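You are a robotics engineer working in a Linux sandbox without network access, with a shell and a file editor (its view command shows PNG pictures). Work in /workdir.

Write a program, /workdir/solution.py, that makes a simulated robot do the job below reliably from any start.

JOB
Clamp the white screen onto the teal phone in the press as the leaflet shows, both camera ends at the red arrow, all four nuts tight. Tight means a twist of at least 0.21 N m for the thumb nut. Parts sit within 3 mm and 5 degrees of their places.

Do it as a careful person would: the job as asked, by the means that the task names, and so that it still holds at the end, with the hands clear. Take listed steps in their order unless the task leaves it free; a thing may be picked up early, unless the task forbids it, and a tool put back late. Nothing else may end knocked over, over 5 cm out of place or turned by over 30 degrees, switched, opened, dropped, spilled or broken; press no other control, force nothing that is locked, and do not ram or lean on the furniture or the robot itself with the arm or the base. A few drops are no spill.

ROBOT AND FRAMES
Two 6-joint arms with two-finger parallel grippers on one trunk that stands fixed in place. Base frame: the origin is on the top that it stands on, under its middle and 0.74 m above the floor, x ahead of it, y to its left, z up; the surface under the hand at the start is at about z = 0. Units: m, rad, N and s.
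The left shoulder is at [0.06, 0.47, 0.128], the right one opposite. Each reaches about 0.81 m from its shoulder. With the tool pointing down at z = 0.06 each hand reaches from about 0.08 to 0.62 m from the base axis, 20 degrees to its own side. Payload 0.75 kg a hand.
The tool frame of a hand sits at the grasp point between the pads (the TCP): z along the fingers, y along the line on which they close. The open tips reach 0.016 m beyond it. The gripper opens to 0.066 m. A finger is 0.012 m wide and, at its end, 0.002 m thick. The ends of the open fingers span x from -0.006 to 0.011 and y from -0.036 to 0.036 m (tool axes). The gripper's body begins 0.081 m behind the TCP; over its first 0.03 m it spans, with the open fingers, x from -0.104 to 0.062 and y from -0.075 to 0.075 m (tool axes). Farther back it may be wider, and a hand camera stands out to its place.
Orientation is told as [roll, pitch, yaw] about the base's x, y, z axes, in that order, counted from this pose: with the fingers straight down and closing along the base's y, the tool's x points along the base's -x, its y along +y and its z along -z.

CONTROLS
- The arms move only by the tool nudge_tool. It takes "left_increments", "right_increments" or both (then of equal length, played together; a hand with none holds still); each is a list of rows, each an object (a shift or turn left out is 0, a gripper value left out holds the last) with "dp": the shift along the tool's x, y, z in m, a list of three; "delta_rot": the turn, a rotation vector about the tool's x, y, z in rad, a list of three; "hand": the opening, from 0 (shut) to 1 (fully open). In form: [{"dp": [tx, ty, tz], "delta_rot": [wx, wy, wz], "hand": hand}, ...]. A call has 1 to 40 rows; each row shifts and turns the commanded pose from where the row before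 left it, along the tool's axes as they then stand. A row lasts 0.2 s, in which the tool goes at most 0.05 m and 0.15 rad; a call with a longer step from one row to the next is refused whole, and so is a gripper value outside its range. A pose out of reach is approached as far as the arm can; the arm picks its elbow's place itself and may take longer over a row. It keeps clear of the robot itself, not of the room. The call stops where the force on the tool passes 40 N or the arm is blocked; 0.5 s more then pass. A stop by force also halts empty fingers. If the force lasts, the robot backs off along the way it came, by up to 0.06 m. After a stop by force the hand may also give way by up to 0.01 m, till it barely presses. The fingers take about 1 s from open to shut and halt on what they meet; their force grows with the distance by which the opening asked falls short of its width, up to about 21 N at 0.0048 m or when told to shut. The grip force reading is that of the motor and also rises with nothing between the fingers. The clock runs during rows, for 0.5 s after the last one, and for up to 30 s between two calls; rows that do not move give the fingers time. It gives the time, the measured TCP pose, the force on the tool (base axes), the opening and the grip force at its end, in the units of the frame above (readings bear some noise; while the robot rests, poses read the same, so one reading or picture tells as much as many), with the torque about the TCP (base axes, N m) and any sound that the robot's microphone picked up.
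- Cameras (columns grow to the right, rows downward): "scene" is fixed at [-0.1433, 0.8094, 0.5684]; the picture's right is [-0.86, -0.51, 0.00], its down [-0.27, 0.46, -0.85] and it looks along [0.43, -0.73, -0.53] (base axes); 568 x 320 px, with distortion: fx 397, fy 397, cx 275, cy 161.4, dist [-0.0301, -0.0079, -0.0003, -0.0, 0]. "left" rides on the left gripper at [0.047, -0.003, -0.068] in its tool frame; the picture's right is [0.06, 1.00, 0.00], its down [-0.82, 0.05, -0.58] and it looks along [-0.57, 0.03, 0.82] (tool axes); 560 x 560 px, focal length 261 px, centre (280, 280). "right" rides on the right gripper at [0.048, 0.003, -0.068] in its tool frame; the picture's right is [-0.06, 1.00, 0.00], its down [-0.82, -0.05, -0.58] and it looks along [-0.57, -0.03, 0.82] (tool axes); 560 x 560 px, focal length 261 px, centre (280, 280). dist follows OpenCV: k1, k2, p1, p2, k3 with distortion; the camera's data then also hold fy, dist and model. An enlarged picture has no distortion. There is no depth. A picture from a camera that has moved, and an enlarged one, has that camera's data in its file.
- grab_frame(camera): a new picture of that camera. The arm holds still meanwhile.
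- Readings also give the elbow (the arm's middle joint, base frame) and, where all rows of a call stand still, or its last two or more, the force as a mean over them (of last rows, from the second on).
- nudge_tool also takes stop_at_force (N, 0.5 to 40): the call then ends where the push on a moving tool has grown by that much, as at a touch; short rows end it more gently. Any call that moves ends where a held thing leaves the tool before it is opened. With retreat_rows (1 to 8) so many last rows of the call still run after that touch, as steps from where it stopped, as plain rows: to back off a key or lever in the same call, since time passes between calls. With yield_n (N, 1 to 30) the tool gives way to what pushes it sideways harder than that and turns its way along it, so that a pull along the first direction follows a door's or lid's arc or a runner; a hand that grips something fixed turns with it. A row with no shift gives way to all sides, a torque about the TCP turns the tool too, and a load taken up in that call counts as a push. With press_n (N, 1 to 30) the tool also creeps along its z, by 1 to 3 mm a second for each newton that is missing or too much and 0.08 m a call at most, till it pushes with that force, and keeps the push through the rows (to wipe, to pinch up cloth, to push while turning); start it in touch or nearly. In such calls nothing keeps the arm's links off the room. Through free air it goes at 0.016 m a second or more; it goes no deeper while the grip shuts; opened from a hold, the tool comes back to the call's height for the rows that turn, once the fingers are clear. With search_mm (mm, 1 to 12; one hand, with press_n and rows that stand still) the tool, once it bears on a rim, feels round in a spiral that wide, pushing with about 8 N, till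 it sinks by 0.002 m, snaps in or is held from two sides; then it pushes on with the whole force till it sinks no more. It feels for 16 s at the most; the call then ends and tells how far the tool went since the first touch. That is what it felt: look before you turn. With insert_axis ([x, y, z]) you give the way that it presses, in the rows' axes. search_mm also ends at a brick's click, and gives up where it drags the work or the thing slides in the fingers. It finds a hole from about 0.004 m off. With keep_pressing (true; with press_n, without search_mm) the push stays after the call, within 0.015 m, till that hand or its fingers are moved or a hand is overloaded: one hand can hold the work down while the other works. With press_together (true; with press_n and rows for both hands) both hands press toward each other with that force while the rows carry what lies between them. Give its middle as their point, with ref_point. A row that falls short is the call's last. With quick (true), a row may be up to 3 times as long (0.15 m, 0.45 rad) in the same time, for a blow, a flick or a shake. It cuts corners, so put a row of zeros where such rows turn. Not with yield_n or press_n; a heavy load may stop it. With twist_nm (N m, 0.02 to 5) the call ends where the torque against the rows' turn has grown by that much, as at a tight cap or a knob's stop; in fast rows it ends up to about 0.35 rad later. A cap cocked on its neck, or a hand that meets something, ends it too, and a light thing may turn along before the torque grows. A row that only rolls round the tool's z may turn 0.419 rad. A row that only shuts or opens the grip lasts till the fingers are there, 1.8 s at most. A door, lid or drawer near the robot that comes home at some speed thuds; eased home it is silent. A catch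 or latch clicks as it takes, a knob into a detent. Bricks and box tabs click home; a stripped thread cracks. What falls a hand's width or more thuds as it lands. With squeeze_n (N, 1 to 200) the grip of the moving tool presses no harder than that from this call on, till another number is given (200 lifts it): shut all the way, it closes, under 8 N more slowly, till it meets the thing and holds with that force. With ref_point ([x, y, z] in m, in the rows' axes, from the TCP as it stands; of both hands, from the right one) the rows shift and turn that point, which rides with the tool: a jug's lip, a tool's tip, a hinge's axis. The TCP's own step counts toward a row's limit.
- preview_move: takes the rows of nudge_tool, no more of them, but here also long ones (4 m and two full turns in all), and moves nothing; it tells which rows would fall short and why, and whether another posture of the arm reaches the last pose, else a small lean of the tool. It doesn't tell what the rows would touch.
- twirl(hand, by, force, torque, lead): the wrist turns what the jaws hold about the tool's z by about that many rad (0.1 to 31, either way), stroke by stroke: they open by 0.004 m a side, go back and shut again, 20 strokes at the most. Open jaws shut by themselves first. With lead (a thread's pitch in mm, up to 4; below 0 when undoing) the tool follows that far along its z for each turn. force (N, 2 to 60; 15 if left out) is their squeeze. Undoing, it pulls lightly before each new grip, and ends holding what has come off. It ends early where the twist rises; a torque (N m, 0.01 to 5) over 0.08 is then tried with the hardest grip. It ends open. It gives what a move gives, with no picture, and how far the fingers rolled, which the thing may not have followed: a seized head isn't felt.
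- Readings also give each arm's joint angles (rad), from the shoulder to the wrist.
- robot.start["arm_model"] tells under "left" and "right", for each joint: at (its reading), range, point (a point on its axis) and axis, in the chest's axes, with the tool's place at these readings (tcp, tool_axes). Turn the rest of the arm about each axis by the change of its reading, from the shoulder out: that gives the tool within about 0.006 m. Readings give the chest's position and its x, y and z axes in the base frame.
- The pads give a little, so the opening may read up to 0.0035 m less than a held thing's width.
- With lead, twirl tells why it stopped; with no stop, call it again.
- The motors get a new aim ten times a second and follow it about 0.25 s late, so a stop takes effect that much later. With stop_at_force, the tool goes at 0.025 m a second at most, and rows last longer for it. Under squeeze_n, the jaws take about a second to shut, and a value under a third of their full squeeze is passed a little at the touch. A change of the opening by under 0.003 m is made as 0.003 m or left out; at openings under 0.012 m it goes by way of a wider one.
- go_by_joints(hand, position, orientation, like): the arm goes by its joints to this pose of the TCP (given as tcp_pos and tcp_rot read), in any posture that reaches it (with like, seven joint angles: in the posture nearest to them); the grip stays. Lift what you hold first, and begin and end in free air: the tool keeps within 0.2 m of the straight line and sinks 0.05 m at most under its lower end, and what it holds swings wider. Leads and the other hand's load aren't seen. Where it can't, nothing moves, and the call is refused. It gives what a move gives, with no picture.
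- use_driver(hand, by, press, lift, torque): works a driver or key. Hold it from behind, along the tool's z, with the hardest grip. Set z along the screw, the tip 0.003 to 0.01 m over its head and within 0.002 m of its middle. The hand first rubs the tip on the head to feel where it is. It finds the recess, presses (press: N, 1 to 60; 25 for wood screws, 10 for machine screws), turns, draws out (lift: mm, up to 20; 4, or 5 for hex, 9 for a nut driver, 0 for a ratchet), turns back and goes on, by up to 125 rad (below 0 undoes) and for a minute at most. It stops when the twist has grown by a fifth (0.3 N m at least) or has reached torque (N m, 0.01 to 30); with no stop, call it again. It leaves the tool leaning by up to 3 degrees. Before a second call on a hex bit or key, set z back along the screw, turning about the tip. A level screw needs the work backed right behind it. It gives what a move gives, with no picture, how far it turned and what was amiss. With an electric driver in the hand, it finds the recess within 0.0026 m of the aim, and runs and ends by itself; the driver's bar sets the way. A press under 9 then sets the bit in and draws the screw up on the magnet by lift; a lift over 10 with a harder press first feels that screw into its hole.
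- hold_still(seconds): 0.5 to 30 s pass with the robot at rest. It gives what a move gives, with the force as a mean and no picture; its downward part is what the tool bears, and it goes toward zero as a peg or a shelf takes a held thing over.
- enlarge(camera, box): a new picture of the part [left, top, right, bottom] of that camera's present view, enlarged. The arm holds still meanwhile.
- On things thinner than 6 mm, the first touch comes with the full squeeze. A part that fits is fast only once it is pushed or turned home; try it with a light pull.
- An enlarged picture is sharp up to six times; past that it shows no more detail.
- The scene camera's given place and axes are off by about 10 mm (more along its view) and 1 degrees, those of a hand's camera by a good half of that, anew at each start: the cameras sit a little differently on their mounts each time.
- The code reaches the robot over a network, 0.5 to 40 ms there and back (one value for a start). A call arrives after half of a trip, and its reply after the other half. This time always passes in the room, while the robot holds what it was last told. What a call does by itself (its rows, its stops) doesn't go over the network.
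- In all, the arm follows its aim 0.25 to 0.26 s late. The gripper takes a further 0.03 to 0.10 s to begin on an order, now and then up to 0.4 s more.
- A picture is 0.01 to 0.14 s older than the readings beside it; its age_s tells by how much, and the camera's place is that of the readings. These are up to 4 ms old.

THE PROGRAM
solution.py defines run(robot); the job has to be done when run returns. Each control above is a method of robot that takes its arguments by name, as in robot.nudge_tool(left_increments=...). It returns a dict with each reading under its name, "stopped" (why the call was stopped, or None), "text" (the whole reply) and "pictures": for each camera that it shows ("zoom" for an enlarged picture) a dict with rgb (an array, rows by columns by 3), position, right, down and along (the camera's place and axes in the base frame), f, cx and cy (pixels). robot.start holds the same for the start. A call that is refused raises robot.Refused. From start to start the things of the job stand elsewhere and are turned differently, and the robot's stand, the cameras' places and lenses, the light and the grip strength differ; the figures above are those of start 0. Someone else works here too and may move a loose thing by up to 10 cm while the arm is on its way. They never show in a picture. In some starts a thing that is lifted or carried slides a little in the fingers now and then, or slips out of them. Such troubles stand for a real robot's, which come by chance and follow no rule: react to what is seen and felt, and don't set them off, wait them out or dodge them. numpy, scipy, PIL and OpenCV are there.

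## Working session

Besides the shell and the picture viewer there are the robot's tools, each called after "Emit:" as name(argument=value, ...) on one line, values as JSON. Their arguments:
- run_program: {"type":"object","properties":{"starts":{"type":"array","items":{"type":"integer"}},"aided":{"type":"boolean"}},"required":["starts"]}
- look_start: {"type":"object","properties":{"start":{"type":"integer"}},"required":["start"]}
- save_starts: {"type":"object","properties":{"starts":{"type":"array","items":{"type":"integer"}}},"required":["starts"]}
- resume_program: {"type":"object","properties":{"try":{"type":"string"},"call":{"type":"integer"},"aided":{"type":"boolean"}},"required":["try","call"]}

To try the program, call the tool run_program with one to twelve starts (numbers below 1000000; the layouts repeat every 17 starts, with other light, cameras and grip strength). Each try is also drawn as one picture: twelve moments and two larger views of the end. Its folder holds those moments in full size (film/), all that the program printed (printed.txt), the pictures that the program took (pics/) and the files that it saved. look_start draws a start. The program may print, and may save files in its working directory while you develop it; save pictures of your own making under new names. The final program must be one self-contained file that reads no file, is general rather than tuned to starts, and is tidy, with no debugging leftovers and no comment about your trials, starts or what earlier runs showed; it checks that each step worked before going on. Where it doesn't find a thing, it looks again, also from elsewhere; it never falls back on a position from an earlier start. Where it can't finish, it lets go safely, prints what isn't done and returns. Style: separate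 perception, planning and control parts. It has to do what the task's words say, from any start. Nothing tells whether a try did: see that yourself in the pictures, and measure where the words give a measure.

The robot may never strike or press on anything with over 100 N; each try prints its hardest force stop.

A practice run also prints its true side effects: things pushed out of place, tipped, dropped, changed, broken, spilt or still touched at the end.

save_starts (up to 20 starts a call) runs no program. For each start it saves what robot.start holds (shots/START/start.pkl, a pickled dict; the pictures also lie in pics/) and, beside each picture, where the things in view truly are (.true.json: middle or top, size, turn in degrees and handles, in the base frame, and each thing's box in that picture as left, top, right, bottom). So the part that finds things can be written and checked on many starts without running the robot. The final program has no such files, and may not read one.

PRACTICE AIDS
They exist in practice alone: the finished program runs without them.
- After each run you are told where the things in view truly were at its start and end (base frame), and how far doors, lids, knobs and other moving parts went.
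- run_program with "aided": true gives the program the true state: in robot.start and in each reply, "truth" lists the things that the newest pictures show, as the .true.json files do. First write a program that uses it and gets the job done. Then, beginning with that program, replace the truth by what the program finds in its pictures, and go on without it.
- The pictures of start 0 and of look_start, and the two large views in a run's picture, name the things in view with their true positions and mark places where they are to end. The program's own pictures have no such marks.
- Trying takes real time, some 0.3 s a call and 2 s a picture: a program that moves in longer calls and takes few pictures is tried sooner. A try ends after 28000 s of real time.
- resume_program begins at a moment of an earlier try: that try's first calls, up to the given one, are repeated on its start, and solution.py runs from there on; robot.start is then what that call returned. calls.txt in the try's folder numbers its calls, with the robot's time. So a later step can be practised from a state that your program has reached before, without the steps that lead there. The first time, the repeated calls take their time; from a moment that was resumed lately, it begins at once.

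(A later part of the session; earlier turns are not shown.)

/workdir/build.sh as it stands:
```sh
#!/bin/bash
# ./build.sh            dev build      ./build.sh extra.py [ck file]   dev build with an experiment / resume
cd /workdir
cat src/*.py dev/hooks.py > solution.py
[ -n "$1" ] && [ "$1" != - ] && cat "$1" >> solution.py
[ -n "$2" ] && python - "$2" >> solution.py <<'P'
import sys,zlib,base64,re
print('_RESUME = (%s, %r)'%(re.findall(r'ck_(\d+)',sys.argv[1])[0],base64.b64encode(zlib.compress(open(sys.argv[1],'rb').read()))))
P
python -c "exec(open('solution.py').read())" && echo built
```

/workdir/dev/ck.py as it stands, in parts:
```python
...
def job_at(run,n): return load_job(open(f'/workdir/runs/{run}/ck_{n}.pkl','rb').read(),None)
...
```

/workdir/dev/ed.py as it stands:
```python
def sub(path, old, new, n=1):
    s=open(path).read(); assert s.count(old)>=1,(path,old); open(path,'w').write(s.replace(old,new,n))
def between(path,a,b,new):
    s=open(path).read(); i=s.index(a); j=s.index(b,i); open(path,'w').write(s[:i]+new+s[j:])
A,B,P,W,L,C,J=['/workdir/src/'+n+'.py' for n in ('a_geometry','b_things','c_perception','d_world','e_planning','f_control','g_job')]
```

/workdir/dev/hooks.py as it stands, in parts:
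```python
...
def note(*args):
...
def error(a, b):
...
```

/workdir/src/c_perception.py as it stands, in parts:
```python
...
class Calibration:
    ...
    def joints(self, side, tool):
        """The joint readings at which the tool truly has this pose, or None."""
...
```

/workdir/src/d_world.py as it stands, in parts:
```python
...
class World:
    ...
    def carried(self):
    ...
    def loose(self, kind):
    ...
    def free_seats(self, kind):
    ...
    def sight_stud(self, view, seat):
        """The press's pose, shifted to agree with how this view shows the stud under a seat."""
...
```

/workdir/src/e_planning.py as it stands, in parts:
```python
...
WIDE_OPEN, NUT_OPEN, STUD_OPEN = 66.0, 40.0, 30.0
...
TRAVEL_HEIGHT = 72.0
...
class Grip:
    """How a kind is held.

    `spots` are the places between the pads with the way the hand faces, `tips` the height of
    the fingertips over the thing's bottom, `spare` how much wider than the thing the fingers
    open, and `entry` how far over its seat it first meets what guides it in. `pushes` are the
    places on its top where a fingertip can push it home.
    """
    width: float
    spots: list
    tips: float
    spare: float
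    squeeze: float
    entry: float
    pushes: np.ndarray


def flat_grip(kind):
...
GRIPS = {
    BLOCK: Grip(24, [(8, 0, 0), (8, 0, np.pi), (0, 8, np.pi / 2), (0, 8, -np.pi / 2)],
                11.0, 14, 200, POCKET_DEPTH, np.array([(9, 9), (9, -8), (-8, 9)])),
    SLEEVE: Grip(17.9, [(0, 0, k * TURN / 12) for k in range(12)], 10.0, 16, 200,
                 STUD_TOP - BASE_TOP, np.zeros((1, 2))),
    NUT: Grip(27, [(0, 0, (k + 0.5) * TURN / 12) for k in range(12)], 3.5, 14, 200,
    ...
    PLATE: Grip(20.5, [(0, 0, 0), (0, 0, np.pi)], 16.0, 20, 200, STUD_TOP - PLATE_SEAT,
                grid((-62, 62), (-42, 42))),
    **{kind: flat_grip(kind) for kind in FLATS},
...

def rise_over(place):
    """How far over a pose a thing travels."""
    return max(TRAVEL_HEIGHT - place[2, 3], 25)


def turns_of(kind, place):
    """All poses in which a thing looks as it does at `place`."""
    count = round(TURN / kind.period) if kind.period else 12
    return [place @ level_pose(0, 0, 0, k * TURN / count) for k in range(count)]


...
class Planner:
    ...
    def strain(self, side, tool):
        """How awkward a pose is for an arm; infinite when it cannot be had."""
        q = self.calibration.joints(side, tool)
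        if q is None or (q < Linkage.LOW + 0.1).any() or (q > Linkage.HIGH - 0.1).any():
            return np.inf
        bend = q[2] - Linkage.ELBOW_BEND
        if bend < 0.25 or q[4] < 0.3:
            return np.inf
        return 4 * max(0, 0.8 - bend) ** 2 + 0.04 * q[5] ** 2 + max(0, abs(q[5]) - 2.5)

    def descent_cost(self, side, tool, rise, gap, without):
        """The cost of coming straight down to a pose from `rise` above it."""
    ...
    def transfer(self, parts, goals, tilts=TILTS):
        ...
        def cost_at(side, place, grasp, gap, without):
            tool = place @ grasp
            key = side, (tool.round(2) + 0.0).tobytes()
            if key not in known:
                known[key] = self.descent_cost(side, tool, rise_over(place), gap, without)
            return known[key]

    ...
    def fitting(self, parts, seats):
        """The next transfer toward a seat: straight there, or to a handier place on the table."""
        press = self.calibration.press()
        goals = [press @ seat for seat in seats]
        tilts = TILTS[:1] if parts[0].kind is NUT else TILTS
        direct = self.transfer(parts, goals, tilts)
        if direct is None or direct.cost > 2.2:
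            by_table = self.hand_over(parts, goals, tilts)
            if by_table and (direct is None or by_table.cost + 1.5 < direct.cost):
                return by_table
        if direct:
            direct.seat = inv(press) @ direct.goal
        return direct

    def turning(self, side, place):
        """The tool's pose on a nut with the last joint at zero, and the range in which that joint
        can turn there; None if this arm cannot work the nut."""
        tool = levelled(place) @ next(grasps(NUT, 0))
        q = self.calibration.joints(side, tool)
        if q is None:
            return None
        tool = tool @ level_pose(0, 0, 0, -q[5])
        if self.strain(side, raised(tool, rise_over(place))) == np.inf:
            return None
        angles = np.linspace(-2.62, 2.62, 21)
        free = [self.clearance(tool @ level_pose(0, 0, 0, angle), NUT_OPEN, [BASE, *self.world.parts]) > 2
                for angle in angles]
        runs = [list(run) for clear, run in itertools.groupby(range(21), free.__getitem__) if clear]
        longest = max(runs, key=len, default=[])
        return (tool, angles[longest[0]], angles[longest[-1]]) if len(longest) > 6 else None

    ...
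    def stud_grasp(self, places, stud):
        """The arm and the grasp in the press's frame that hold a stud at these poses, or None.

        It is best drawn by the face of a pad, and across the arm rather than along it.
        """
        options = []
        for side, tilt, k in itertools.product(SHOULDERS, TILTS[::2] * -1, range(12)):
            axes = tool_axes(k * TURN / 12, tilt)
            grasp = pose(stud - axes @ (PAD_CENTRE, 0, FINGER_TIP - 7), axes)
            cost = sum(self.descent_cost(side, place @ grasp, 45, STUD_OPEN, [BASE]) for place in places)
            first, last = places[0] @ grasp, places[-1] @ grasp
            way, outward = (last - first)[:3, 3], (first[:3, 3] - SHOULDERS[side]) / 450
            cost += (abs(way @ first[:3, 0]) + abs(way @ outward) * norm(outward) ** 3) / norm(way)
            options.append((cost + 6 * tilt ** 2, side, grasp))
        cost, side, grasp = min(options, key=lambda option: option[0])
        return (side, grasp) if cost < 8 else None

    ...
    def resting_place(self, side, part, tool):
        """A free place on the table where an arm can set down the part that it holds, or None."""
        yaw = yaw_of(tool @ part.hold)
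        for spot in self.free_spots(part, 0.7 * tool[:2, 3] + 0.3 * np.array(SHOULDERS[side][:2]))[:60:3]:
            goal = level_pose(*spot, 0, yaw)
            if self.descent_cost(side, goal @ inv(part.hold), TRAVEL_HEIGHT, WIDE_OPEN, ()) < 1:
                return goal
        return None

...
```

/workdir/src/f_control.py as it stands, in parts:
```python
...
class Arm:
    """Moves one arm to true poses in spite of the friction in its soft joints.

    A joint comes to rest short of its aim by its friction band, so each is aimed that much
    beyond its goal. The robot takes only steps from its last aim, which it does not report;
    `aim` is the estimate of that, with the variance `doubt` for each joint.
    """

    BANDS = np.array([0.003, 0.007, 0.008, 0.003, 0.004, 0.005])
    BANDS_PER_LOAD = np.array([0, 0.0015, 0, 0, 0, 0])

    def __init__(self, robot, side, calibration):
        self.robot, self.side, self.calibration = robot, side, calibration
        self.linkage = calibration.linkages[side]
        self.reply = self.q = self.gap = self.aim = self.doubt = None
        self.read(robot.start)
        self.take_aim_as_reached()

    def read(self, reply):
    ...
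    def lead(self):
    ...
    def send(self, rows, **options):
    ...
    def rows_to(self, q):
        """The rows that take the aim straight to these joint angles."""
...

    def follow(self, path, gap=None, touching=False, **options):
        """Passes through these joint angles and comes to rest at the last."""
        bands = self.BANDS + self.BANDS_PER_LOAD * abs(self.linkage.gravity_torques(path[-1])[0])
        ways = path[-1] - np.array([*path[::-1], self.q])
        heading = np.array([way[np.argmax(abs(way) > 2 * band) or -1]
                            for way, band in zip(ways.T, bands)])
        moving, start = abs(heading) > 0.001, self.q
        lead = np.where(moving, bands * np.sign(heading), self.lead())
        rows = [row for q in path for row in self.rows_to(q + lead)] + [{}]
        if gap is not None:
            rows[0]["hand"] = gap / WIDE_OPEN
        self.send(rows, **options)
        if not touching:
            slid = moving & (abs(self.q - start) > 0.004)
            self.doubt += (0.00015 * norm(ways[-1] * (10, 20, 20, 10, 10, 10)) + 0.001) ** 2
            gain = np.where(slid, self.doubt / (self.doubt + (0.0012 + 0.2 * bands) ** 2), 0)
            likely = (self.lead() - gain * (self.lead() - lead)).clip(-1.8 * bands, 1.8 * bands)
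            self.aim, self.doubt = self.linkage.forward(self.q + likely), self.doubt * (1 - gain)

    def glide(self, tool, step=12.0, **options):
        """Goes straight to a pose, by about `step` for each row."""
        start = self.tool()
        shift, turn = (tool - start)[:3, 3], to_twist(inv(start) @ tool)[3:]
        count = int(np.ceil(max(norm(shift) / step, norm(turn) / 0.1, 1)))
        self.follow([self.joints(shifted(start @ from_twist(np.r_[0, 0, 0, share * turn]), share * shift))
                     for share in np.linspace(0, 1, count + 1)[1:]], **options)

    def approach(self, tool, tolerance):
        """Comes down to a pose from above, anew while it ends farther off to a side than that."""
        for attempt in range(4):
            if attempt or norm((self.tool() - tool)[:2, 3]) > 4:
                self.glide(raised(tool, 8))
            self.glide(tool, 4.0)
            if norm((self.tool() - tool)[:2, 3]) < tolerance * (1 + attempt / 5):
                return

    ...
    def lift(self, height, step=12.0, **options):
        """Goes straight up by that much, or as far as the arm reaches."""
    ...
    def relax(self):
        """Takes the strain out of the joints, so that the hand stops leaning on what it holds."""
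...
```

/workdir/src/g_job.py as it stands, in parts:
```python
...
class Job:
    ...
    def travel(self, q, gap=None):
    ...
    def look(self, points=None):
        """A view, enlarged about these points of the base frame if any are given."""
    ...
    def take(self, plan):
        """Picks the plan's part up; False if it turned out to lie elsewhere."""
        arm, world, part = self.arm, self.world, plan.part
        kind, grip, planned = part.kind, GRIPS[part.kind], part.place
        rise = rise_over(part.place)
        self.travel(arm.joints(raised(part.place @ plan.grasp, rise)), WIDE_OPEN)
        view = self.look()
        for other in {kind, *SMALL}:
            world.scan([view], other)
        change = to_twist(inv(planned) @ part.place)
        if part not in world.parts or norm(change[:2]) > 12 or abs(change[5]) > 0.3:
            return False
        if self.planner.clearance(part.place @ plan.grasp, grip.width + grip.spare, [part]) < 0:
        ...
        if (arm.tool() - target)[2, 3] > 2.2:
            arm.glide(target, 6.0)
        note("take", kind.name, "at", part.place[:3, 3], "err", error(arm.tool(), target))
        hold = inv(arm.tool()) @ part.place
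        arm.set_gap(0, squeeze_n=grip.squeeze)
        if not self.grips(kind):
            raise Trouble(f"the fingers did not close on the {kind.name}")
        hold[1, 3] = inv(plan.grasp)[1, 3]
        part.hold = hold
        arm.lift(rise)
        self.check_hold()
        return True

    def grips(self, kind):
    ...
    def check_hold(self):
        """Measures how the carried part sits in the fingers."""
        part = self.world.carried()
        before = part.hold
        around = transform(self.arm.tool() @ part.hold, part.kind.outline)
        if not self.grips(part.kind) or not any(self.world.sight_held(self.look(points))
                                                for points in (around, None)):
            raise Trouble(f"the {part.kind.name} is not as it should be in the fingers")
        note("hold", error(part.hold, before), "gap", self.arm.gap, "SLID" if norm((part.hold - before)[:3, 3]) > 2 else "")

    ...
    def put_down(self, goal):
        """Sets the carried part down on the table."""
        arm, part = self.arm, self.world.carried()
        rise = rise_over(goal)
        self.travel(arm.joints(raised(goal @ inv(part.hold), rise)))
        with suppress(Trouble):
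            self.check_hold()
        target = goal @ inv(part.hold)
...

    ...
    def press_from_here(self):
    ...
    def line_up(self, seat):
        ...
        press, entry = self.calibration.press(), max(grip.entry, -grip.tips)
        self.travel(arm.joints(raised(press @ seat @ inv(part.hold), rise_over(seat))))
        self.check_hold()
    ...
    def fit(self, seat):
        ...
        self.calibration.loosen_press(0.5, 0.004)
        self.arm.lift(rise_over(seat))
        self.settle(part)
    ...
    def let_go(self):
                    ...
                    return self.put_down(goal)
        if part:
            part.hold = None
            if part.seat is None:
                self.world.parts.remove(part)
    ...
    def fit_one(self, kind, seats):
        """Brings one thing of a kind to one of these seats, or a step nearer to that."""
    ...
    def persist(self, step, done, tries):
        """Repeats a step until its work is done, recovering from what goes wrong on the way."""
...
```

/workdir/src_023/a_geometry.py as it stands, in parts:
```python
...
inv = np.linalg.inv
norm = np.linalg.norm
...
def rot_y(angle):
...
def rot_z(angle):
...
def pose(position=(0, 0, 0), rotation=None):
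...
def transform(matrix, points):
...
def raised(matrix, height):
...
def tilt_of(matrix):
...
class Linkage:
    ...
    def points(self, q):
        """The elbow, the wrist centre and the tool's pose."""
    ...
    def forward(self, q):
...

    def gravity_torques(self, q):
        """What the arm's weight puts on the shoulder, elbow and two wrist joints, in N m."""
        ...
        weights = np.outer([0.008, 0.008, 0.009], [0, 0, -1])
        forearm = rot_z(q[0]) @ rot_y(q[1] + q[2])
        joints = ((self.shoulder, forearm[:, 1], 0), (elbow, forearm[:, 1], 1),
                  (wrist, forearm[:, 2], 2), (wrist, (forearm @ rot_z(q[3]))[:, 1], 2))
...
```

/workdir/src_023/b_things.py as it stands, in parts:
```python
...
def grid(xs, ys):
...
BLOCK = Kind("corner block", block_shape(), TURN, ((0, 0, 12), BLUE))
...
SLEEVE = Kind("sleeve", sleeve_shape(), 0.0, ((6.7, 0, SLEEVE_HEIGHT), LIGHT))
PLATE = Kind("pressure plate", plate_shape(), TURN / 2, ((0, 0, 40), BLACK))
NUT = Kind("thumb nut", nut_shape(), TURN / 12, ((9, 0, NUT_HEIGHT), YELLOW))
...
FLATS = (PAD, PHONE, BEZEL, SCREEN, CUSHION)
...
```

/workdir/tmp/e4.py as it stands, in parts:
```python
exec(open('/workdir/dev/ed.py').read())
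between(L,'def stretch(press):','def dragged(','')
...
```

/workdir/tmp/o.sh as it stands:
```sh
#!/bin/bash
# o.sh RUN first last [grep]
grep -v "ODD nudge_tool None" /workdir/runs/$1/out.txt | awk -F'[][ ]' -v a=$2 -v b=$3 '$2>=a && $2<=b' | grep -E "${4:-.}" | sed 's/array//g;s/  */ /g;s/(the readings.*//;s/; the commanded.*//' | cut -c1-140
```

```bash
cd /workdir; ls runs | tr '\n' ' '; echo; grep -H "left the tool" runs/*/out.txt | grep ODD | cut -c1-140; echo; for r in runs/02[0-7]_* runs/01[5-9]_*; do [ -f $r/out.txt ] && echo $r carries $(grep -c "] take" $r/out.txt) slid $(grep -c SLID $r/out.txt) out $(grep ODD $r/out.txt | grep -c "left the tool"); done
```

```text
002_start1 003_start0 004_start0 005_start7 005_start9 006_start9 007_start9 008_start9 009_start9 010_start9 011_start9 012_start9 013_start9 014_start100 014_start101 014_start102 014_start103 014_start104 014_start105 014_start106 014_start107 015_start9 016_start9 017_start0 017_start5 017_start9 018_start5 019_start5 020_start5 021_start5 022_start5 023_start0 023_start10 023_start11 023_start12 023_start13 023_start16 023_start2 023_start3 023_start4 023_start6 023_start8 023_start9 024_start16 025_start16 026_start16 027_start0 027_start12 027_start13 027_start16 027_start4 
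runs/021_start5/out.txt:[645 919s] ODD nudge_tool stopped in row 14 (right hand): the held thing left the tool; the commanded pose is now th
runs/022_start5/out.txt:[698 939s] ODD nudge_tool stopped in row 15 (right hand): the held thing left the tool; the commanded pose is now th
runs/022_start5/out.txt:[1036 1361s] ODD nudge_tool stopped in row 4 (left hand): the held thing left the tool; the commanded pose is now th
runs/022_start5/out.txt:[1230 1569s] ODD nudge_tool stopped in row 3 (left hand): the held thing left the tool; the commanded pose is now th
runs/023_start3/out.txt:[676 1028s] ODD nudge_tool stopped in row 9 (right hand): the held thing left the tool; the commanded pose is now th
runs/027_start12/out.txt:[104 162s] ODD nudge_tool stopped in row 2 (left hand): the held thing left the tool; the commanded pose is now the
runs/027_start16/out.txt:[910 1205s] ODD nudge_tool stopped in row 6 (right hand): the held thing left the tool; the commanded pose is now t

runs/020_start5 carries 2 slid 1 out 0
runs/021_start5 carries 3 slid 0 out 1
runs/022_start5 carries 6 slid 1 out 3
runs/023_start0 carries 0 slid 0 out 0
runs/023_start10 carries 0 slid 0 out 0
runs/023_start11 carries 0 slid 0 out 0
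runs/023_start12 carries 20 slid 4 out 0
runs/023_start13 carries 0 slid 0 out 0
runs/023_start16 carries 19 slid 8 out 0
runs/023_start2 carries 0 slid 0 out 0
runs/023_start3 carries 19 slid 3 out 1
runs/023_start4 carries 0 slid 0 out 0
runs/023_start6 carries 0 slid 0 out 0
runs/023_start8 carries 7 slid 1 out 0
runs/023_start9 carries 21 slid 2 out 0
runs/024_start16 carries 0 slid 0 out 0
runs/025_start16 carries 0 slid 0 out 0
runs/026_start16 carries 0 slid 0 out 0
runs/027_start0 carries 16 slid 0 out 0
runs/027_start12 carries 14 slid 4 out 1
runs/027_start13 carries 18 slid 0 out 0
runs/027_start16 carries 23 slid 3 out 1
runs/027_start4 carries 20 slid 4 out 0
runs/015_start9 carries 1 slid 0 out 0
runs/016_start9 carries 3 slid 0 out 0
runs/017_start0 carries 12 slid 0 out 0
runs/017_start5 carries 10 slid 0 out 0
runs/017_start9 carries 3 slid 0 out 0
runs/018_start5 carries 5 slid 0 out 0
runs/019_start5 carries 0 slid 0 out 0
```

```bash
cd /workdir; tmp/o.sh 021_start5 630 660; echo; tmp/o.sh 022_start5 685 715; echo; tmp/o.sh 022_start5 1020 1045; echo;  tmp/o.sh 022_start5 1215 1240; echo; tmp/o.sh 023_start3 660 690; echo; tmp/o.sh 027_start12 95 110; for r in 027_start12 027_start16 027_start4 023_start12 023_start16 023_start3 023_start9 023_start8; do echo $r; grep -E "SLID|\] take" runs/$r/out.txt | grep -B1 SLID | grep -v '^--' | sed 's/  */ /g;s/ at .*//' | cut -c1-100; done
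```

```text
[631 875s] back [ 2.07 0.59 9.84 -0.19 -0.35] [(([185., -79., 60.]), 81.0, 0, [0.053, 0.068])] [-0.2, -2.3, -2.9] tw -0.11 q6 -2.603 gap 40.
[632 877s] shut [ 1.07 0.69 9.95 -0.31 -0.37] [(([185., -79., 60.]), 81.0, 0, [0.053, 0.068])] [-1.7, -5.2, -0.4] tw 0.00 q6 -2.609 gap 27.0
[633 883s] turned [ 1.17 1.19 9.24 0.15 -0.19] [(([185., -79., 59.]), 142.0, 0, [0.052, 0.067])] [1.0, 6.7, 4.1] tw 0.13 q6 2.617 gap 27.0
[635 888s] back [ 1.17 0.99 9.54 -0.3 -0.29] [(([185., -79., 59.]), 142.0, 0, [0.052, 0.067])] [-2.8, -5.7, -2.2] tw -0.04 q6 -2.605 gap 40.
[636 890s] shut [ 1.77 1.19 9.64 -0.06 -0.33] [(([185., -79., 59.]), 142.0, 0, [0.052, 0.067])] [-0.4, 2.6, 1.6] tw 0.02 q6 -2.610 gap 27.0
[637 894s] turned [ 0.97 1.49 9.24 0.29 -0.32] [(([185., -79., 58.]), -143.0, 0, [0.051, 0.066])] [-0.1, -3.1, -0.3] tw 0.01 q6 2.627 gap 25
[639 898s] back [ 1.47 1.09 9.44 -0.23 -0.38] [(([185., -79., 58.]), -143.0, 0, [0.051, 0.066])] [1.2, 0.4, 0.0] tw -0.07 q6 -2.610 gap 39.4
[640 900s] shut [ 1.37 0.89 9.64 -0.3 -0.29] [(([185., -79., 58.]), -143.0, 0, [0.051, 0.066])] [-1.1, -3.4, -0.6] tw 0.02 q6 -2.613 gap 27.
[641 906s] turned [ 1.47 0.79 8.94 0.15 -0.19] [(([185., -79., 57.]), -83.0, 0, [0.05, 0.065])] [1.0, 3.9, 0.4] tw 0.07 q6 2.618 gap 27.3
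[643 910s] back [ 1.67 1.19 9.54 -0.22 -0.3 ] [(([185., -79., 57.]), -83.0, 0, [0.05, 0.065])] [-2.7, -4.2, -1.4] tw -0.07 q6 -2.608 gap 40.
[644 912s] shut [ 1.87 1.39 9.84 -0.15 -0.39] [(([185., -79., 57.]), -69.0, 0, [0.05, 0.065])] [-1.2, -0.4, 0.4] tw -0.01 q6 -2.611 gap 25.4
[645 919s] ODD nudge_tool stopped in row 14 (right hand): the held thing left the tool
[645 919s] STOP [ 2.27 1.48 10.24 0.56 -0.5 ] [(([185., -79., 57.]), 126.0, 0, [0.049, 0.064])] [0.2, 0.9, 0.4] tw -0.00 q6 2.250 gap 0.0
[648 923s] shut [ 2.36 1.49 10.54 -0.56 0.42] [(([185., -79., 57.]), 126.0, 0, [0.049, 0.064])] [1.2, 1.8, 2.2] tw 0.03 q6 0.685 gap 0.0
[649 931s] through 0.15 [ 2.76 1.38 10.54 0.65 -0.64] [(([185., -79., 57.]), 126.0, 0, [0.049, 0.064])] [-0.7, 2.2, 1.4] tw 0.03 q6 1.374 ga
[650 932s] relaxed [ 2.76 1.38 10.54 0.65 -0.64] [(([185., -79., 57.]), 126.0, 0, [0.049, 0.064])] [-1.2, -0.1, -1.5] tw -0.06 q6 1.374 gap 
[651 939s] through 0.20 [ 2.66 1.49 10.44 0.45 -0.73] [(([185., -79., 57.]), 126.0, 0, [0.049, 0.064])] [2.2, 5.5, 1.2] tw -0.00 q6 2.082 ga
[652 940s] relaxed [ 2.66 1.49 10.44 0.45 -0.73] [(([185., -79., 57.]), 126.0, 0, [0.049, 0.064])] [2.2, 4.1, 1.1] tw -0.05 q6 2.082 gap 0.0
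[653 948s] through 0.26 [ 2.86 1.49 10.65 0.23 -0.91] [(([185., -79., 57.]), 126.0, 0, [0.049, 0.064])] [-0.3, -2.0, -1.2] tw -0.02 q6 2.790
[654 949s] relaxed [ 2.86 1.69 10.45 0.15 -0.8 ] [(([185., -79., 57.]), 126.0, 0, [0.049, 0.064])] [0.8, 1.9, 1.6] tw -0.02 q6 2.798 gap 0.0
[655 957s] through 0.26 [21.5 -4.41 10.42 3.59 2.61] [(([185., -79., 57.]), 126.0, 0, [0.049, 0.064])] [3.4, 7.5, 2.6] tw 0.04 q6 3.059 gap 
[656 958s] relaxed [41.25 -5.83 10.6 7.18 5.94] [(([185., -79., 57.]), 126.0, 0, [0.049, 0.064])] [-7.1, -12.3, -1.8] tw -0.00 q6 2.648 gap 
[657 966s] through 0.30 [ 51.84 -11.59 7.99 7.72 9.26] [(([185., -79., 57.]), 126.0, 0, [0.049, 0.064])] [1.9, 4.8, 5.3] tw 0.04 q6 3.059 ga
[658 967s] relaxed [78.22 -5.78 0.5 13.13 15.07] [(([185., -79., 57.]), 126.0, 0, [0.049, 0.064])] [-9.0, -12.7, -1.6] tw -0.03 q6 2.457 gap
[660 971s] open [93.82 12.63 2.11 19.13 21.1 ] [(([185., -79., 57.]), 126.0, 0, [0.049, 0.064])] [-3.7, -4.6, 9.4] tw -0.02 q6 1.966 gap 38.

[689 927s] nut z 49.65 [ 1.19 -2.09 -2.49] [(([185., -79., 57.]), -54.0, 0, [0.05, 0.065])]
[692 929s] nut z 49.41 [1.92 1.56 0.56] [(([185., -79., 57.]), -54.0, 0, [0.05, 0.065])]
[695 931s] nut z 49.54 [-0.33 -0.3 -0.57] [(([185., -79., 57.]), -54.0, 0, [0.05, 0.065])]
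[698 939s] ODD nudge_tool stopped in row 15 (right hand): the held thing left the tool
[702 943s] nut z 48.82 [-13.92 15.67 4.16] [(([187., -85., 57.]), 133.0, 0, [0.049, 0.064])]
[705 946s] nut z 48.90 [-0.77 -0.72 -1.95] [(([187., -85., 57.]), 133.0, 0, [0.049, 0.064])]
[708 948s] nut z 48.97 [ 0.71 -0.41 -1.93] [(([187., -85., 57.]), 133.0, 0, [0.049, 0.064])]
[712 952s] twist 0.16 idle 0.04 q6 1.388 gap 26.7 [(([188., -85., 57.]), 133.0, 0, [0.049, 0.064])]
[715 955s] twist -0.09 idle 0.04 q6 1.459 gap 26.4 [(([188., -85., 57.]), 133.0, 0, [0.049, 0.064])]

[1020 1344s] twist 0.10 idle 0.07 q6 1.829 gap 26.4 [(([323., 54., 57.]), 165.0, 0, [0.049, 0.064])]
[1021 1345s] twist 0.03 idle 0.07 q6 1.903 gap 26.0 [(([323., 54., 57.]), 165.0, 0, [0.049, 0.064])]
[1022 1346s] twist -0.06 idle 0.07 q6 1.993 gap 25.1 [(([323., 54., 57.]), 165.0, 0, [0.049, 0.064])]
[1027 1352s] nut z 49.03 [-3.49 -1.94 0.92] [(([323., 54., 57.]), 165.0, 0, [0.049, 0.064])]
[1030 1354s] nut z 48.90 [-1.18 0.44 -3.08] [(([323., 54., 57.]), 165.0, 0, [0.049, 0.064])]
[1033 1356s] nut z 48.72 [ 0.41 -0.86 1.1 ] [(([323., 54., 57.]), 165.0, 0, [0.049, 0.064])]
[1036 1361s] ODD nudge_tool stopped in row 4 (left hand): the held thing left the tool
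[1040 1364s] nut z 48.93 [-13.73 -4.18 3.2 ] [(([323., 54., 57.]), 161.0, 0, [0.049, 0.064])]
[1043 1367s] nut z 49.09 [ 1.03 0.56 -2.68] [(([323., 54., 57.]), 161.0, 0, [0.049, 0.064])]

[1215 1551s] twist -0.17 idle 0.07 q6 0.163 gap 25.4 [(([159., 0., 57.]), -22.0, 0, [0.049, 0.064])]
[1220 1556s] nut z 49.21 [ 0.62 -2.52 -0.54] [(([159., 0., 57.]), -22.0, 0, [0.049, 0.064])]
[1223 1558s] nut z 49.29 [-0.44 -0.78 -3.02] [(([159., 0., 57.]), -22.0, 0, [0.049, 0.064])]
[1226 1561s] nut z 49.31 [ 0.77 3.5 -2.77] [(([159., 0., 57.]), -22.0, 0, [0.049, 0.064])]
[1230 1569s] ODD nudge_tool stopped in row 3 (left hand): the held thing left the tool
[1234 1572s] nut z 49.12 [-15.87 -5.08 4.14] [(([159., 0., 57.]), -24.0, 0, [0.049, 0.064])]
[1237 1575s] nut z 49.14 [ 0.43 0.91 -1.49] [(([159., 0., 57.]), -24.0, 0, [0.049, 0.064])]
[1240 1578s] twist 0.15 idle 0.07 q6 -1.611 gap 26.7 [(([159., 0., 57.]), -24.0, 0, [0.049, 0.064])]

[663 1006s] check press [-0.12 0.11 0. 0. 0. 0.05] [(([302., -53., 28.]), 134.0, 0, [0.0, 0.056])]
[663 1006s] checkpoint
[663 1006s] PLAN thumb nut right cost 0.02 tilt 0 seat [390.83 -86.5 ]
[671 1020s] take thumb nut at [ 394.6 -509.25 -1.2 ] err [ 0.63 -1.81 -1.72 -0.12 0.1 -0.02]
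[675 1025s] hold [-0.52 -0.04 -0.07 0.05 0.29 8.28] gap 25.2 
[676 1028s] ODD nudge_tool stopped in row 9 (right hand): the held thing left the tool
[676 1028s] TROUBLE stopped in row 9 (right hand): the held thing left the tool
[678 1031s] PLAN thumb nut right cost 0.03 tilt 0 seat [390.83 -86.5 ]
[686 1042s] take thumb nut at [ 387.55 -229.47 -0.25] err [ 0.64 0.77 0.7 -0.03 -0.07 0.13]
[690 1047s] hold [-1.81 -0.12 -0.7 0.23 -0.19 -5.76] gap 25.2 

[104 162s] ODD nudge_tool stopped in row 2 (left hand): the held thing left the tool
[110 169s] check press [-0.05 5.15 0. 0. 0. -3.48] [(([350., 43., 28.]), -91.0, 0, [0.0, 0.056])]
[110 169s] stretch 543.69 [-31.79 -18.46 0. 0. 0. -18.48] False
[110 169s] PLAN corner block left cost 0.05 tilt 0 seat [375.14 101.7 ]
027_start12
[286 408s] take phone
[290 413s] hold [-1.3 0.49 -1.69 0.06 -0.23 0.02] gap 57.8 SLID
[377 500s] take cushion
[381 504s] hold [-2.5 0.1 0.99 -0.04 -0.16 -0.18] gap 56.1 SLID
[384 507s] hold [ 0.45 0.01 3.6 0.27 -0.69 0.07] gap 56.1 SLID
[537 691s] take pressure plate
[541 695s] hold [-1.72 -0.09 -1.23 0.18 -0.48 -0.08] gap 19.7 SLID
027_start16
[354 493s] take screen
[361 506s] hold [0.01 0.01 6.26 0.05 0.07 0.1 ] gap 57.2 SLID
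[566 750s] take thumb nut
[587 774s] hold [ -0.72 -0.06 -6.39 0.1 0.62 -11.76] gap 23.8 SLID
[920 1217s] take thumb nut
[943 1243s] hold [ 0.74 -0.04 2.1 0.03 1.05 0.47] gap 25.1 SLID
027_start4
[220 313s] take silicone pad
[224 317s] hold [-2.58 0.01 0.71 -0.58 0.23 -0.36] gap 57.3 SLID
[344 449s] take cushion
[348 453s] hold [-4.18 0.1 2.08 -0.35 0.34 0.58] gap 55.9 SLID
[407 523s] take sleeve
[411 527s] hold [-2.35 0.07 -2.34 -0.02 -0.56 -0. ] gap 15.9 SLID
[1013 1288s] take thumb nut
[1034 1313s] hold [-0.44 0. 3.62 0.31 -0.04 -1.15] gap 25.0 SLID
023_start12
[71 146s] take corner block
[75 150s] hold [ 1.31 -0.05 5.17 -0.12 4.35 -0.18] gap 22.9 SLID
[379 610s] take cushion
[383 614s] hold [-2.16 0.07 0.45 0.24 -0.09 0.04] gap 56.1 SLID
[536 831s] take pressure plate
[543 845s] hold [-0.51 -0.13 6.8 0.3 2.2 -0.08] gap 19.7 SLID
[770 1158s] take thumb nut
[791 1187s] hold [ 0.64 0.04 2.18 -0.24 0.91 -0.26] gap 26.9 SLID
023_start16
[271 440s] take phone
[278 454s] hold [-0.83 -0.1 7.82 0.4 0.39 0.49] gap 57.5 SLID
[354 565s] take bezel
[358 569s] hold [ 0.22 -0.06 -2.48 0.01 0.19 -0.26] gap 57.8 SLID
[427 666s] take bezel
[431 670s] hold [-4.33 0.02 -0.47 -4.97 5.91 0.46] gap 57.8 SLID
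[486 744s] take cushion
[500 759s] hold [ 1.12 -0.38 1.79 0.49 -3.06 -0.5 ] gap 56.2 SLID
[613 918s] take sleeve
[617 923s] hold [-1.61 -0.19 -2.25 1.09 0.31 -0.48] gap 16.7 SLID
[647 973s] take pressure plate
[651 977s] hold [-1.51 0.08 -1.92 0.92 -0.57 0.01] gap 19.7 SLID
[675 1014s] take thumb nut
[679 1019s] hold [-1.94 0.05 -0.94 -0.03 -0.26 -8.51] gap 25.1 SLID
[1176 1576s] take thumb nut
[1197 1605s] hold [ 1.01 0.08 2.14 -0.21 0.31 -1.24] gap 25.1 SLID
023_start3
[525 820s] take thumb nut
[548 851s] hold [ 0.48 -0.02 2.09 0.15 0.63 -0.36] gap 27.0 SLID
[871 1279s] take thumb nut
[875 1283s] hold [-1.43 -0.02 -1.56 0.22 -0.13 -6.99] gap 25.2 SLID
[1058 1554s] take thumb nut
[1081 1586s] hold [ 0.97 0.38 3.3 -2.12 -0.09 1.97] gap 27.3 SLID
023_start9
[252 426s] take silicone pad
[256 432s] hold [-2.71 -0.02 3.53 -0.43 -0.31 0.55] gap 57.4 SLID
[312 504s] take bezel
[316 508s] hold [-1.39 0.14 -2.48 0.08 0.14 0.05] gap 57.4 SLID
023_start8
[270 417s] take bezel
[274 421s] hold [-0.5 0.05 -1.94 0.08 -0.89 -0.13] gap 57.5 SLID
```

```bash
cd /workdir; cp -r src src_027; cat > tmp/e1.py <<'E'
exec(open('/workdir/dev/ed.py').read())
between(A,'    def gravity_torques(self, q):','        forearm = rot_z(q[0]) @ rot_y(q[1] + q[2])\n        joints','''    def gravity_torques(self, q, weights=(8, 8, 9, 0)):
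        """What the weights of upper arm, forearm, hand and load put on joints 2 to 5, in N m."""
        elbow, wrist, tool = self.points(q)
        centres = np.array([0.3 * self.shoulder + 0.7 * elbow, 0.45 * elbow + 0.55 * wrist,
                            wrist + 90 * tool[:3, 2], tool[:3, 3]])
        weights = np.outer(weights, [0, 0, -0.001])
''')
sub(C,'''    beyond its goal. The robot takes only steps from its last aim, which it does not report;
    `aim` is the estimate of that, with the variance `doubt` for each joint.''','''    beyond its goal, and higher by what it gives under the `load`. The robot takes only steps from
    its last aim, which it does not report; `aim` is the estimate of that, with the variance
    `doubt` for each joint.''')
sub(C,'''    BANDS_PER_LOAD = np.array([0, 0.0015, 0, 0, 0, 0])
''','''    BANDS_PER_TORQUE = np.array([0.0015, 0, 0, 0])
    GIVE_PER_TORQUE = np.array([0.0042, 0.006, 0.015, 0.015])
''')
sub(C,'''self.aim = self.doubt = None
''','''self.aim = self.doubt = None
        self.load = 0.0
''')
between(C,'    def follow(self, path','    def glide(','''    def friction(self, q):
        """The middle and the half width of the range of leads in which each joint stays put."""
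        loaded = self.linkage.gravity_torques(q, (0, 0, 0, self.load))
        total = loaded + self.linkage.gravity_torques(q)
        return (np.r_[0, -self.GIVE_PER_TORQUE * loaded, 0],
                self.BANDS + np.r_[0, self.BANDS_PER_TORQUE * abs(total), 0])

    def lead_for(self, path):
        """The lead that brings the joints to the last of these angles, and which of them move."""
        middle, bands = self.friction(path[-1])
        ways = path[-1] - np.array([*path[::-1], self.q])
        heading = np.array([way[np.argmax(abs(way) > 2 * band) or -1]
                            for way, band in zip(ways.T, bands)])
        moving = abs(heading) > 0.001
        return np.where(moving, middle + bands * np.sign(heading),
                        self.lead().clip(middle - bands, middle + bands)), moving

    def follow(self, path, gap=None, touching=False, **options):
        """Passes through these joint angles and comes to rest at the last.

        In free air the slack is taken up first, so that all joints set off together.
        """
        start, (lead, moving) = self.q, self.lead_for(path)
        leads = [self.lead_for(path[:k + 1])[0] for k in range(len(path))]
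        aims = list(np.add(path, leads))
        if not touching and abs(leads[0] - self.lead()).max() > 0.012:
            aims.insert(0, start + leads[0])
        rows = [row for q in aims for row in self.rows_to(q)] + [{}]
        if gap is not None:
            rows[0]["hand"] = gap / WIDE_OPEN
        self.send(rows, **options)
        if not touching:
            middle, bands = self.friction(self.q)
            slid = moving & (abs(self.q - start) > 0.004)
            self.doubt += (0.00015 * norm((path[-1] - start) * (10, 20, 20, 10, 10, 10)) + 0.001) ** 2
            gain = np.where(slid, self.doubt / (self.doubt + (0.0012 + 0.2 * bands) ** 2), 0)
            likely = self.lead() - gain * (self.lead() - lead)
            self.aim = self.linkage.forward(self.q + likely.clip(middle - 1.8 * bands, middle + 1.8 * bands))
            self.doubt *= 1 - gain

''')
sub(C,'''            if attempt or norm((self.tool() - tool)[:2, 3]) > 4:
''','''            if attempt or norm((self.tool() - tool)[:3, 3] / (4, 4, 14)) > 1:
''')
# planning
sub(L,'''    places on its top where a fingertip can push it home.
''','''    places on its top where a fingertip can push it home. The `weight` is in newtons.
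''')
sub(L,'''    pushes: np.ndarray
''','''    pushes: np.ndarray
    weight: float = 0.0
''')
sub(L,'grid((-62, 62), (-42, 42))),','grid((-62, 62), (-42, 42)), 6.0),')
between(L,'def rise_over(place):','def turns_of','''def rise_over(kind, place):
    """How far over a pose a thing travels; the higher, the more its weight makes the arm sag."""
    return max(TRAVEL_HEIGHT + 2.5 * GRIPS[kind].weight - place[2, 3], 25)


''')
sub(L,'return 4 * max(0, 0.8 - bend) ** 2','return 14 * max(0, 0.9 - bend) ** 2')
sub(L,'known[key] = self.descent_cost(side, tool, rise_over(place), gap, without)\n            return known[key]','known[key] = self.descent_cost(side, tool, rise_over(kind, place), gap, without)\n            return known[key] * (1 + grip.weight / 4)')
sub(L,'direct.cost > 2.2','direct.cost > 1.6')
sub(L,'rise_over(place))) == np.inf','rise_over(NUT, place))) == np.inf')
sub(L,'TRAVEL_HEIGHT, WIDE_OPEN, ()) < 1:','TRAVEL_HEIGHT, WIDE_OPEN, ()) < 1.5:')
sub(L,'return (side, grasp) if cost < 8 else None','return (side, grasp) if cost < 12 else None')
# job
sub(J,'rise = rise_over(part.place)','rise = rise_over(kind, part.place)')
sub(J,'rise = rise_over(goal)','rise = rise_over(part.kind, goal)')
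sub(J,'self.arm.lift(rise_over(seat))','self.arm.lift(rise_over(part.kind, seat))')
sub(J,'''        part.hold = hold
        arm.lift(rise)''','''        part.hold, arm.load = hold, grip.weight
        arm.lift(rise)''')
sub(J,'''        part = self.world.carried()
        self.arm.relax()
''','''        part = self.world.carried()
        self.arm.load = 0.0
        self.arm.relax()
''')
between(J,'        self.travel(arm.joints(raised(press @ seat @ inv(part.hold), rise_over(seat))))','        self.check_hold()\n        target','''        aside = pose((-15 if kind is NUT else 0, 0, 0))
        self.travel(arm.joints(raised(press @ seat @ inv(part.hold), rise_over(kind, seat)) @ aside))
        note("arrived", error(arm.tool(), raised(press @ seat @ inv(part.hold), rise_over(kind, seat)) @ aside), "bend", arm.q[2] - 0.196)
        self.check_hold()
        if kind is not PLATE:
            press = self.press_from_here()
        if kind is NUT:
            seen = self.world.sight_stud(self.look(transform(press @ seat, kind.outline)), seat)
            note("stud", seen is not None and error(seen, press))
            press = press if seen is None else seen
        elif kind is not PLATE:
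            arm.glide(raised(press @ seat @ inv(part.hold), entry + 11))
            press = self.press_from_here()
''')
sub(J,'''        self.check_hold()
        target = press @ seat @ inv(part.hold)
''','''            self.check_hold()
        target = press @ seat @ inv(part.hold)
''')
sub(J,'''        if part:
            part.hold = None
''','''        if part:
            part.hold, arm.load = None, 0.0
''')
E
python tmp/e1.py; echo "Arm.load = 0.0" >> dev/hooks.py; sed -n '/def line_up/,/def lay_in/p' src/g_job.py; ./build.sh; cat > tmp/pl.py <<'E'
exec(open('/workdir/dev/ck.py').read())
import time
run=sys.argv[1]
for f in sorted(int(re.findall(r'ck_(\d+)',f)[0]) for f in glob.glob(f'/workdir/runs/{run}/ck_*.pkl')):
    job=job_at(run,f);w=job.world
    kind=next((k for k in (BLOCK,*FLATS,SLEEVE,PLATE,NUT) if w.free_seats(k)),None)
    if not kind or not w.loose(kind): continue
    t=time.time();p=job.planner.fitting(w.loose(kind),w.free_seats(kind))
    if p:
        b=[job.calibration.joints(p.side,raised(x@p.grasp,rise_over(kind,x)))[2]-.196 for x in (p.part.place,p.goal)]
        print(f,kind.name,p.side,'cost %.2f tilt %.0f'%(p.cost,np.degrees(np.pi-tilt_of(p.grasp))),'seat' if p.seat is not None else 'table',p.goal[:2,3],'bend',np.array(b),'%.1fs'%(time.time()-t))
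    else: print(f,kind.name,None)
E
for r in 027_start13 027_start0 027_start12; do python tmp/pl.py $r; done
```

```text
    def line_up(self, seat):
        """Brings the carried part close over its seat; returns the tool's pose with it seated."""
        arm, part = self.arm, self.world.carried()
        kind, grip = part.kind, GRIPS[part.kind]
        press, entry = self.calibration.press(), max(grip.entry, -grip.tips)
        aside = pose((-15 if kind is NUT else 0, 0, 0))
        self.travel(arm.joints(raised(press @ seat @ inv(part.hold), rise_over(kind, seat)) @ aside))
        note("arrived", error(arm.tool(), raised(press @ seat @ inv(part.hold), rise_over(kind, seat)) @ aside), "bend", arm.q[2] - 0.196)
        self.check_hold()
        if kind is not PLATE:
            press = self.press_from_here()
        if kind is NUT:
            seen = self.world.sight_stud(self.look(transform(press @ seat, kind.outline)), seat)
            note("stud", seen is not None and error(seen, press))
            press = press if seen is None else seen
        elif kind is not PLATE:
            arm.glide(raised(press @ seat @ inv(part.hold), entry + 11))
            press = self.press_from_here()
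            self.check_hold()
        target = press @ seat @ inv(part.hold)
        room = self.planner.clearance(raised(target, max(0, 1 - grip.tips)), arm.gap)
        note("ready", error(arm.tool(), target), "room", room)
        if room < -1.5:
            raise Trouble(f"as the {kind.name} is held, the fingers do not fit into the press")
        arm.approach(raised(target, entry + 4), 1.0)
        note("above", error(arm.tool(), target))
        return target

    def lay_in(self, seat):
built
57 corner block right cost 0.24 tilt 0 seat [420.38 -97.37] bend [1.85 0.91] 0.5s
126 corner block right cost 0.26 tilt 0 seat [ 407.82 -108.73] bend [1.85 1.02] 0.2s
205 corner block left cost 1.95 tilt 6 seat [413.46  16.53] bend [1.37 0.63] 12.3s
246 silicone pad left cost 4.43 tilt 24 seat [410.74 -45.71] bend [2.13 0.77] 4.7s
291 phone left cost 2.33 tilt 24 seat [411.18 -45.6 ] bend [2.09 0.76] 4.0s
323 bezel left cost 1.94 tilt 24 seat [411.22 -45.81] bend [1.92 0.77] 4.0s
353 screen left cost 2.12 tilt 24 seat [411.21 -45.98] bend [1.87 0.77] 4.9s
383 cushion left cost 1.98 tilt 24 seat [411.34 -46.13] bend [1.65 0.76] 4.8s
415 sleeve right cost 0.00 tilt 0 seat [ 399.57 -143.13] bend [1.6  1.17] 0.5s
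447 sleeve right cost 0.44 tilt 12 seat [ 484.26 -109.77] bend [1.82 0.8 ] 1.6s
479 sleeve right cost 0.44 tilt 12 seat [ 484.11 -109.33] bend [2.28 0.8 ] 0.9s
510 sleeve right cost 2.10 tilt 30 seat [421.77  51.28] bend [2.16 0.78] 1.9s
548 pressure plate right cost 1.12 tilt 18 seat [410.51 -46.8 ] bend [1.51 0.83] 0.1s
585 thumb nut right cost 0.02 tilt 0 seat [ 398.49 -142.6 ] bend [1.82 1.2 ] 0.5s
712 thumb nut right cost 0.15 tilt 0 table [200.   0.] bend [1.34 1.09] 0.9s
953 thumb nut right cost 0.16 tilt 0 table [200.   0.] bend [1.34 1.08] 0.6s
57 corner block left cost 0.15 tilt 0 seat [380.52  94.09] bend [1.47 1.1 ] 0.5s
88 corner block left cost 0.15 tilt 0 seat [380.44  93.88] bend [1.47 1.1 ] 0.4s
124 corner block right cost 1.13 tilt 18 seat [418.01 -27.96] bend [1.3  0.78] 0.5s
155 corner block right cost 0.12 tilt 0 table [200.   0.] bend [1.03 1.04] 0.9s
176 corner block left cost 0.09 tilt 0 seat [430.54  88.24] bend [1.13 0.84] 0.2s
209 silicone pad left cost 3.36 tilt 6 seat [399.3   32.75] bend [2.14 0.8 ] 5.2s
241 phone left cost 0.95 tilt 6 seat [399.17  32.58] bend [2.29 0.8 ] 0.1s
276 bezel left cost 0.87 tilt 6 seat [399.22  32.87] bend [1.89 0.8 ] 0.1s
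309 screen left cost 0.93 tilt 6 seat [399.25  32.92] bend [2.02 0.8 ] 0.1s
338 cushion left cost 0.88 tilt 6 seat [399.28  33.03] bend [1.57 0.8 ] 0.1s
367 sleeve left cost 0.00 tilt 0 seat [362.71 123.53] bend [1.13 1.26] 0.5s
398 sleeve right cost 0.00 tilt 0 seat [344.66 -47.29] bend [1.74 0.96] 0.3s
431 sleeve right cost 0.30 tilt 12 seat [436.87 -57.77] bend [1.38 0.87] 0.9s
463 sleeve right cost 0.26 tilt 6 table [200.   0.] bend [0.83 1.22] 1.4s
483 sleeve left cost 0.12 tilt 6 seat [454.76 114.27] bend [1.21 0.88] 0.5s
515 pressure plate right cost 1.62 tilt 24 seat [399.57  33.11] bend [1.56 0.78] 3.1s
63 corner block left cost 0.04 tilt 0 seat [387.2  125.47] bend [1.31 1.19] 0.1s
141 corner block right cost 0.25 tilt 0 seat [322.35 -14.26] bend [2.12 0.87] 0.2s
172 corner block right cost 0.93 tilt 18 seat [372.64 -14.82] bend [1.98 0.89] 0.2s
207 corner block right cost 0.31 tilt 0 table [180.   0.] bend [1.86 1.08] 1.0s
236 silicone pad left cost 3.18 tilt 6 seat [348.21  43.78] bend [1.99 1.05] 4.8s
277 phone left cost 0.64 tilt 0 seat [348.74  43.77] bend [2.19 0.93] 0.1s
311 bezel left cost 0.61 tilt 0 seat [348.45  43.84] bend [1.67 0.93] 0.1s
340 screen left cost 0.65 tilt 0 seat [348.42  43.82] bend [1.9  0.93] 0.1s
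369 cushion left cost 0.62 tilt 0 seat [348.35  43.6 ] bend [1.35 0.93] 0.1s
398 sleeve right cost 0.00 tilt 0 seat [300.88 -41.53] bend [1.83 1.06] 0.6s
429 sleeve left cost 0.00 tilt 0 seat [303.63 130.  ] bend [1.57 1.44] 0.4s
461 sleeve right cost 0.15 tilt 6 seat [393.5  -42.24] bend [1.93 0.83] 0.8s
492 sleeve left cost 0.16 tilt 6 seat [395.94 129.88] bend [1.41 1.05] 0.5s
525 pressure plate right cost 1.28 tilt 24 seat [349.04  43.47] bend [1.41 0.89] 0.1s
```

```bash
cd /workdir; cat > dev/p1.py <<'E'


def _main(job):
    world = job.world
    job.persist(lambda: job.fit_one(PLATE, world.free_seats(PLATE)), lambda: not world.free_seats(PLATE), 4)
    job.persist(job.advance_nuts, lambda: len(job.tight) == 4, 26)
E
./build.sh dev/p1.py runs/027_start12/ck_525.pkl
```

```text
built
```

Emit:
resume_program(try="027_start12", call=525, aided=true)

```text
start 12: the program ran to its end; ended at 1641 s after 653 calls; force stops 0; side effects: none; picture: runs/028_start12/film.png
truly, at the start (base frame, m): press base middle [0.382, 0.061, 0.028], turned -72.0 degrees; silicone pad middle [0.292, 0.272, 0.013], turned -88.0 degrees; teal phone body middle [0.285, 0.421, 0.014], turned -88.0 degrees; screen bezel middle [0.38, 0.275, 0.012], turned -88.0 degrees; white touch screen middle [0.373, 0.425, 0.012], turned -88.0 degrees; yellow cushion middle [0.467, 0.279, 0.014], turned -88.0 degrees; corner block middle [0.22, 0.046, 0.012], turned -27.0 degrees; spacer sleeve middle [0.186, 0.105, 0.011], turned -67.0 degrees; corner block middle [0.017, -0.145, 0.012], turned 145.0 degrees; spacer sleeve middle [0.372, -0.396, 0.011], turned 176.0 degrees; corner block middle [0.205, -0.143, 0.012], turned -39.0 degrees; spacer sleeve middle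 [0.139, 0.057, 0.011], turned -91.0 degrees; corner block middle [0.277, -0.372, 0.012], turned -20.0 degrees; spacer sleeve middle [0.359, -0.333, 0.011], turned 37.0 degrees; pressure plate middle [0.461, -0.223, 0.02], turned -94.0 degrees; thumb nut middle [0.227, -0.038, 0.008], turned 73.0 degrees
truly, at the end (base frame, m): press base middle [0.35, 0.042, 0.028], turned -91.0 degrees; spacer sleeve middle [0.302, -0.043, 0.029], turned 67.0 degrees; pressure plate middle [0.35, 0.042, 0.059], turned -91.0 degrees; thumb nut middle [0.303, 0.211, 0.014], turned -111.0 degrees; thumb nut middle [0.394, -0.045, 0.057], turned -138.0 degrees; thumb nut middle [0.397, 0.127, 0.057], turned -172.0 degrees; thumb nut middle [0.302, -0.043, 0.057], turned 98.0 degrees; phone parts rest middle [0.372, 0.35, 0.006], turned -88.0 degrees
<run_path>.Trouble: the left arm has no clear way
```

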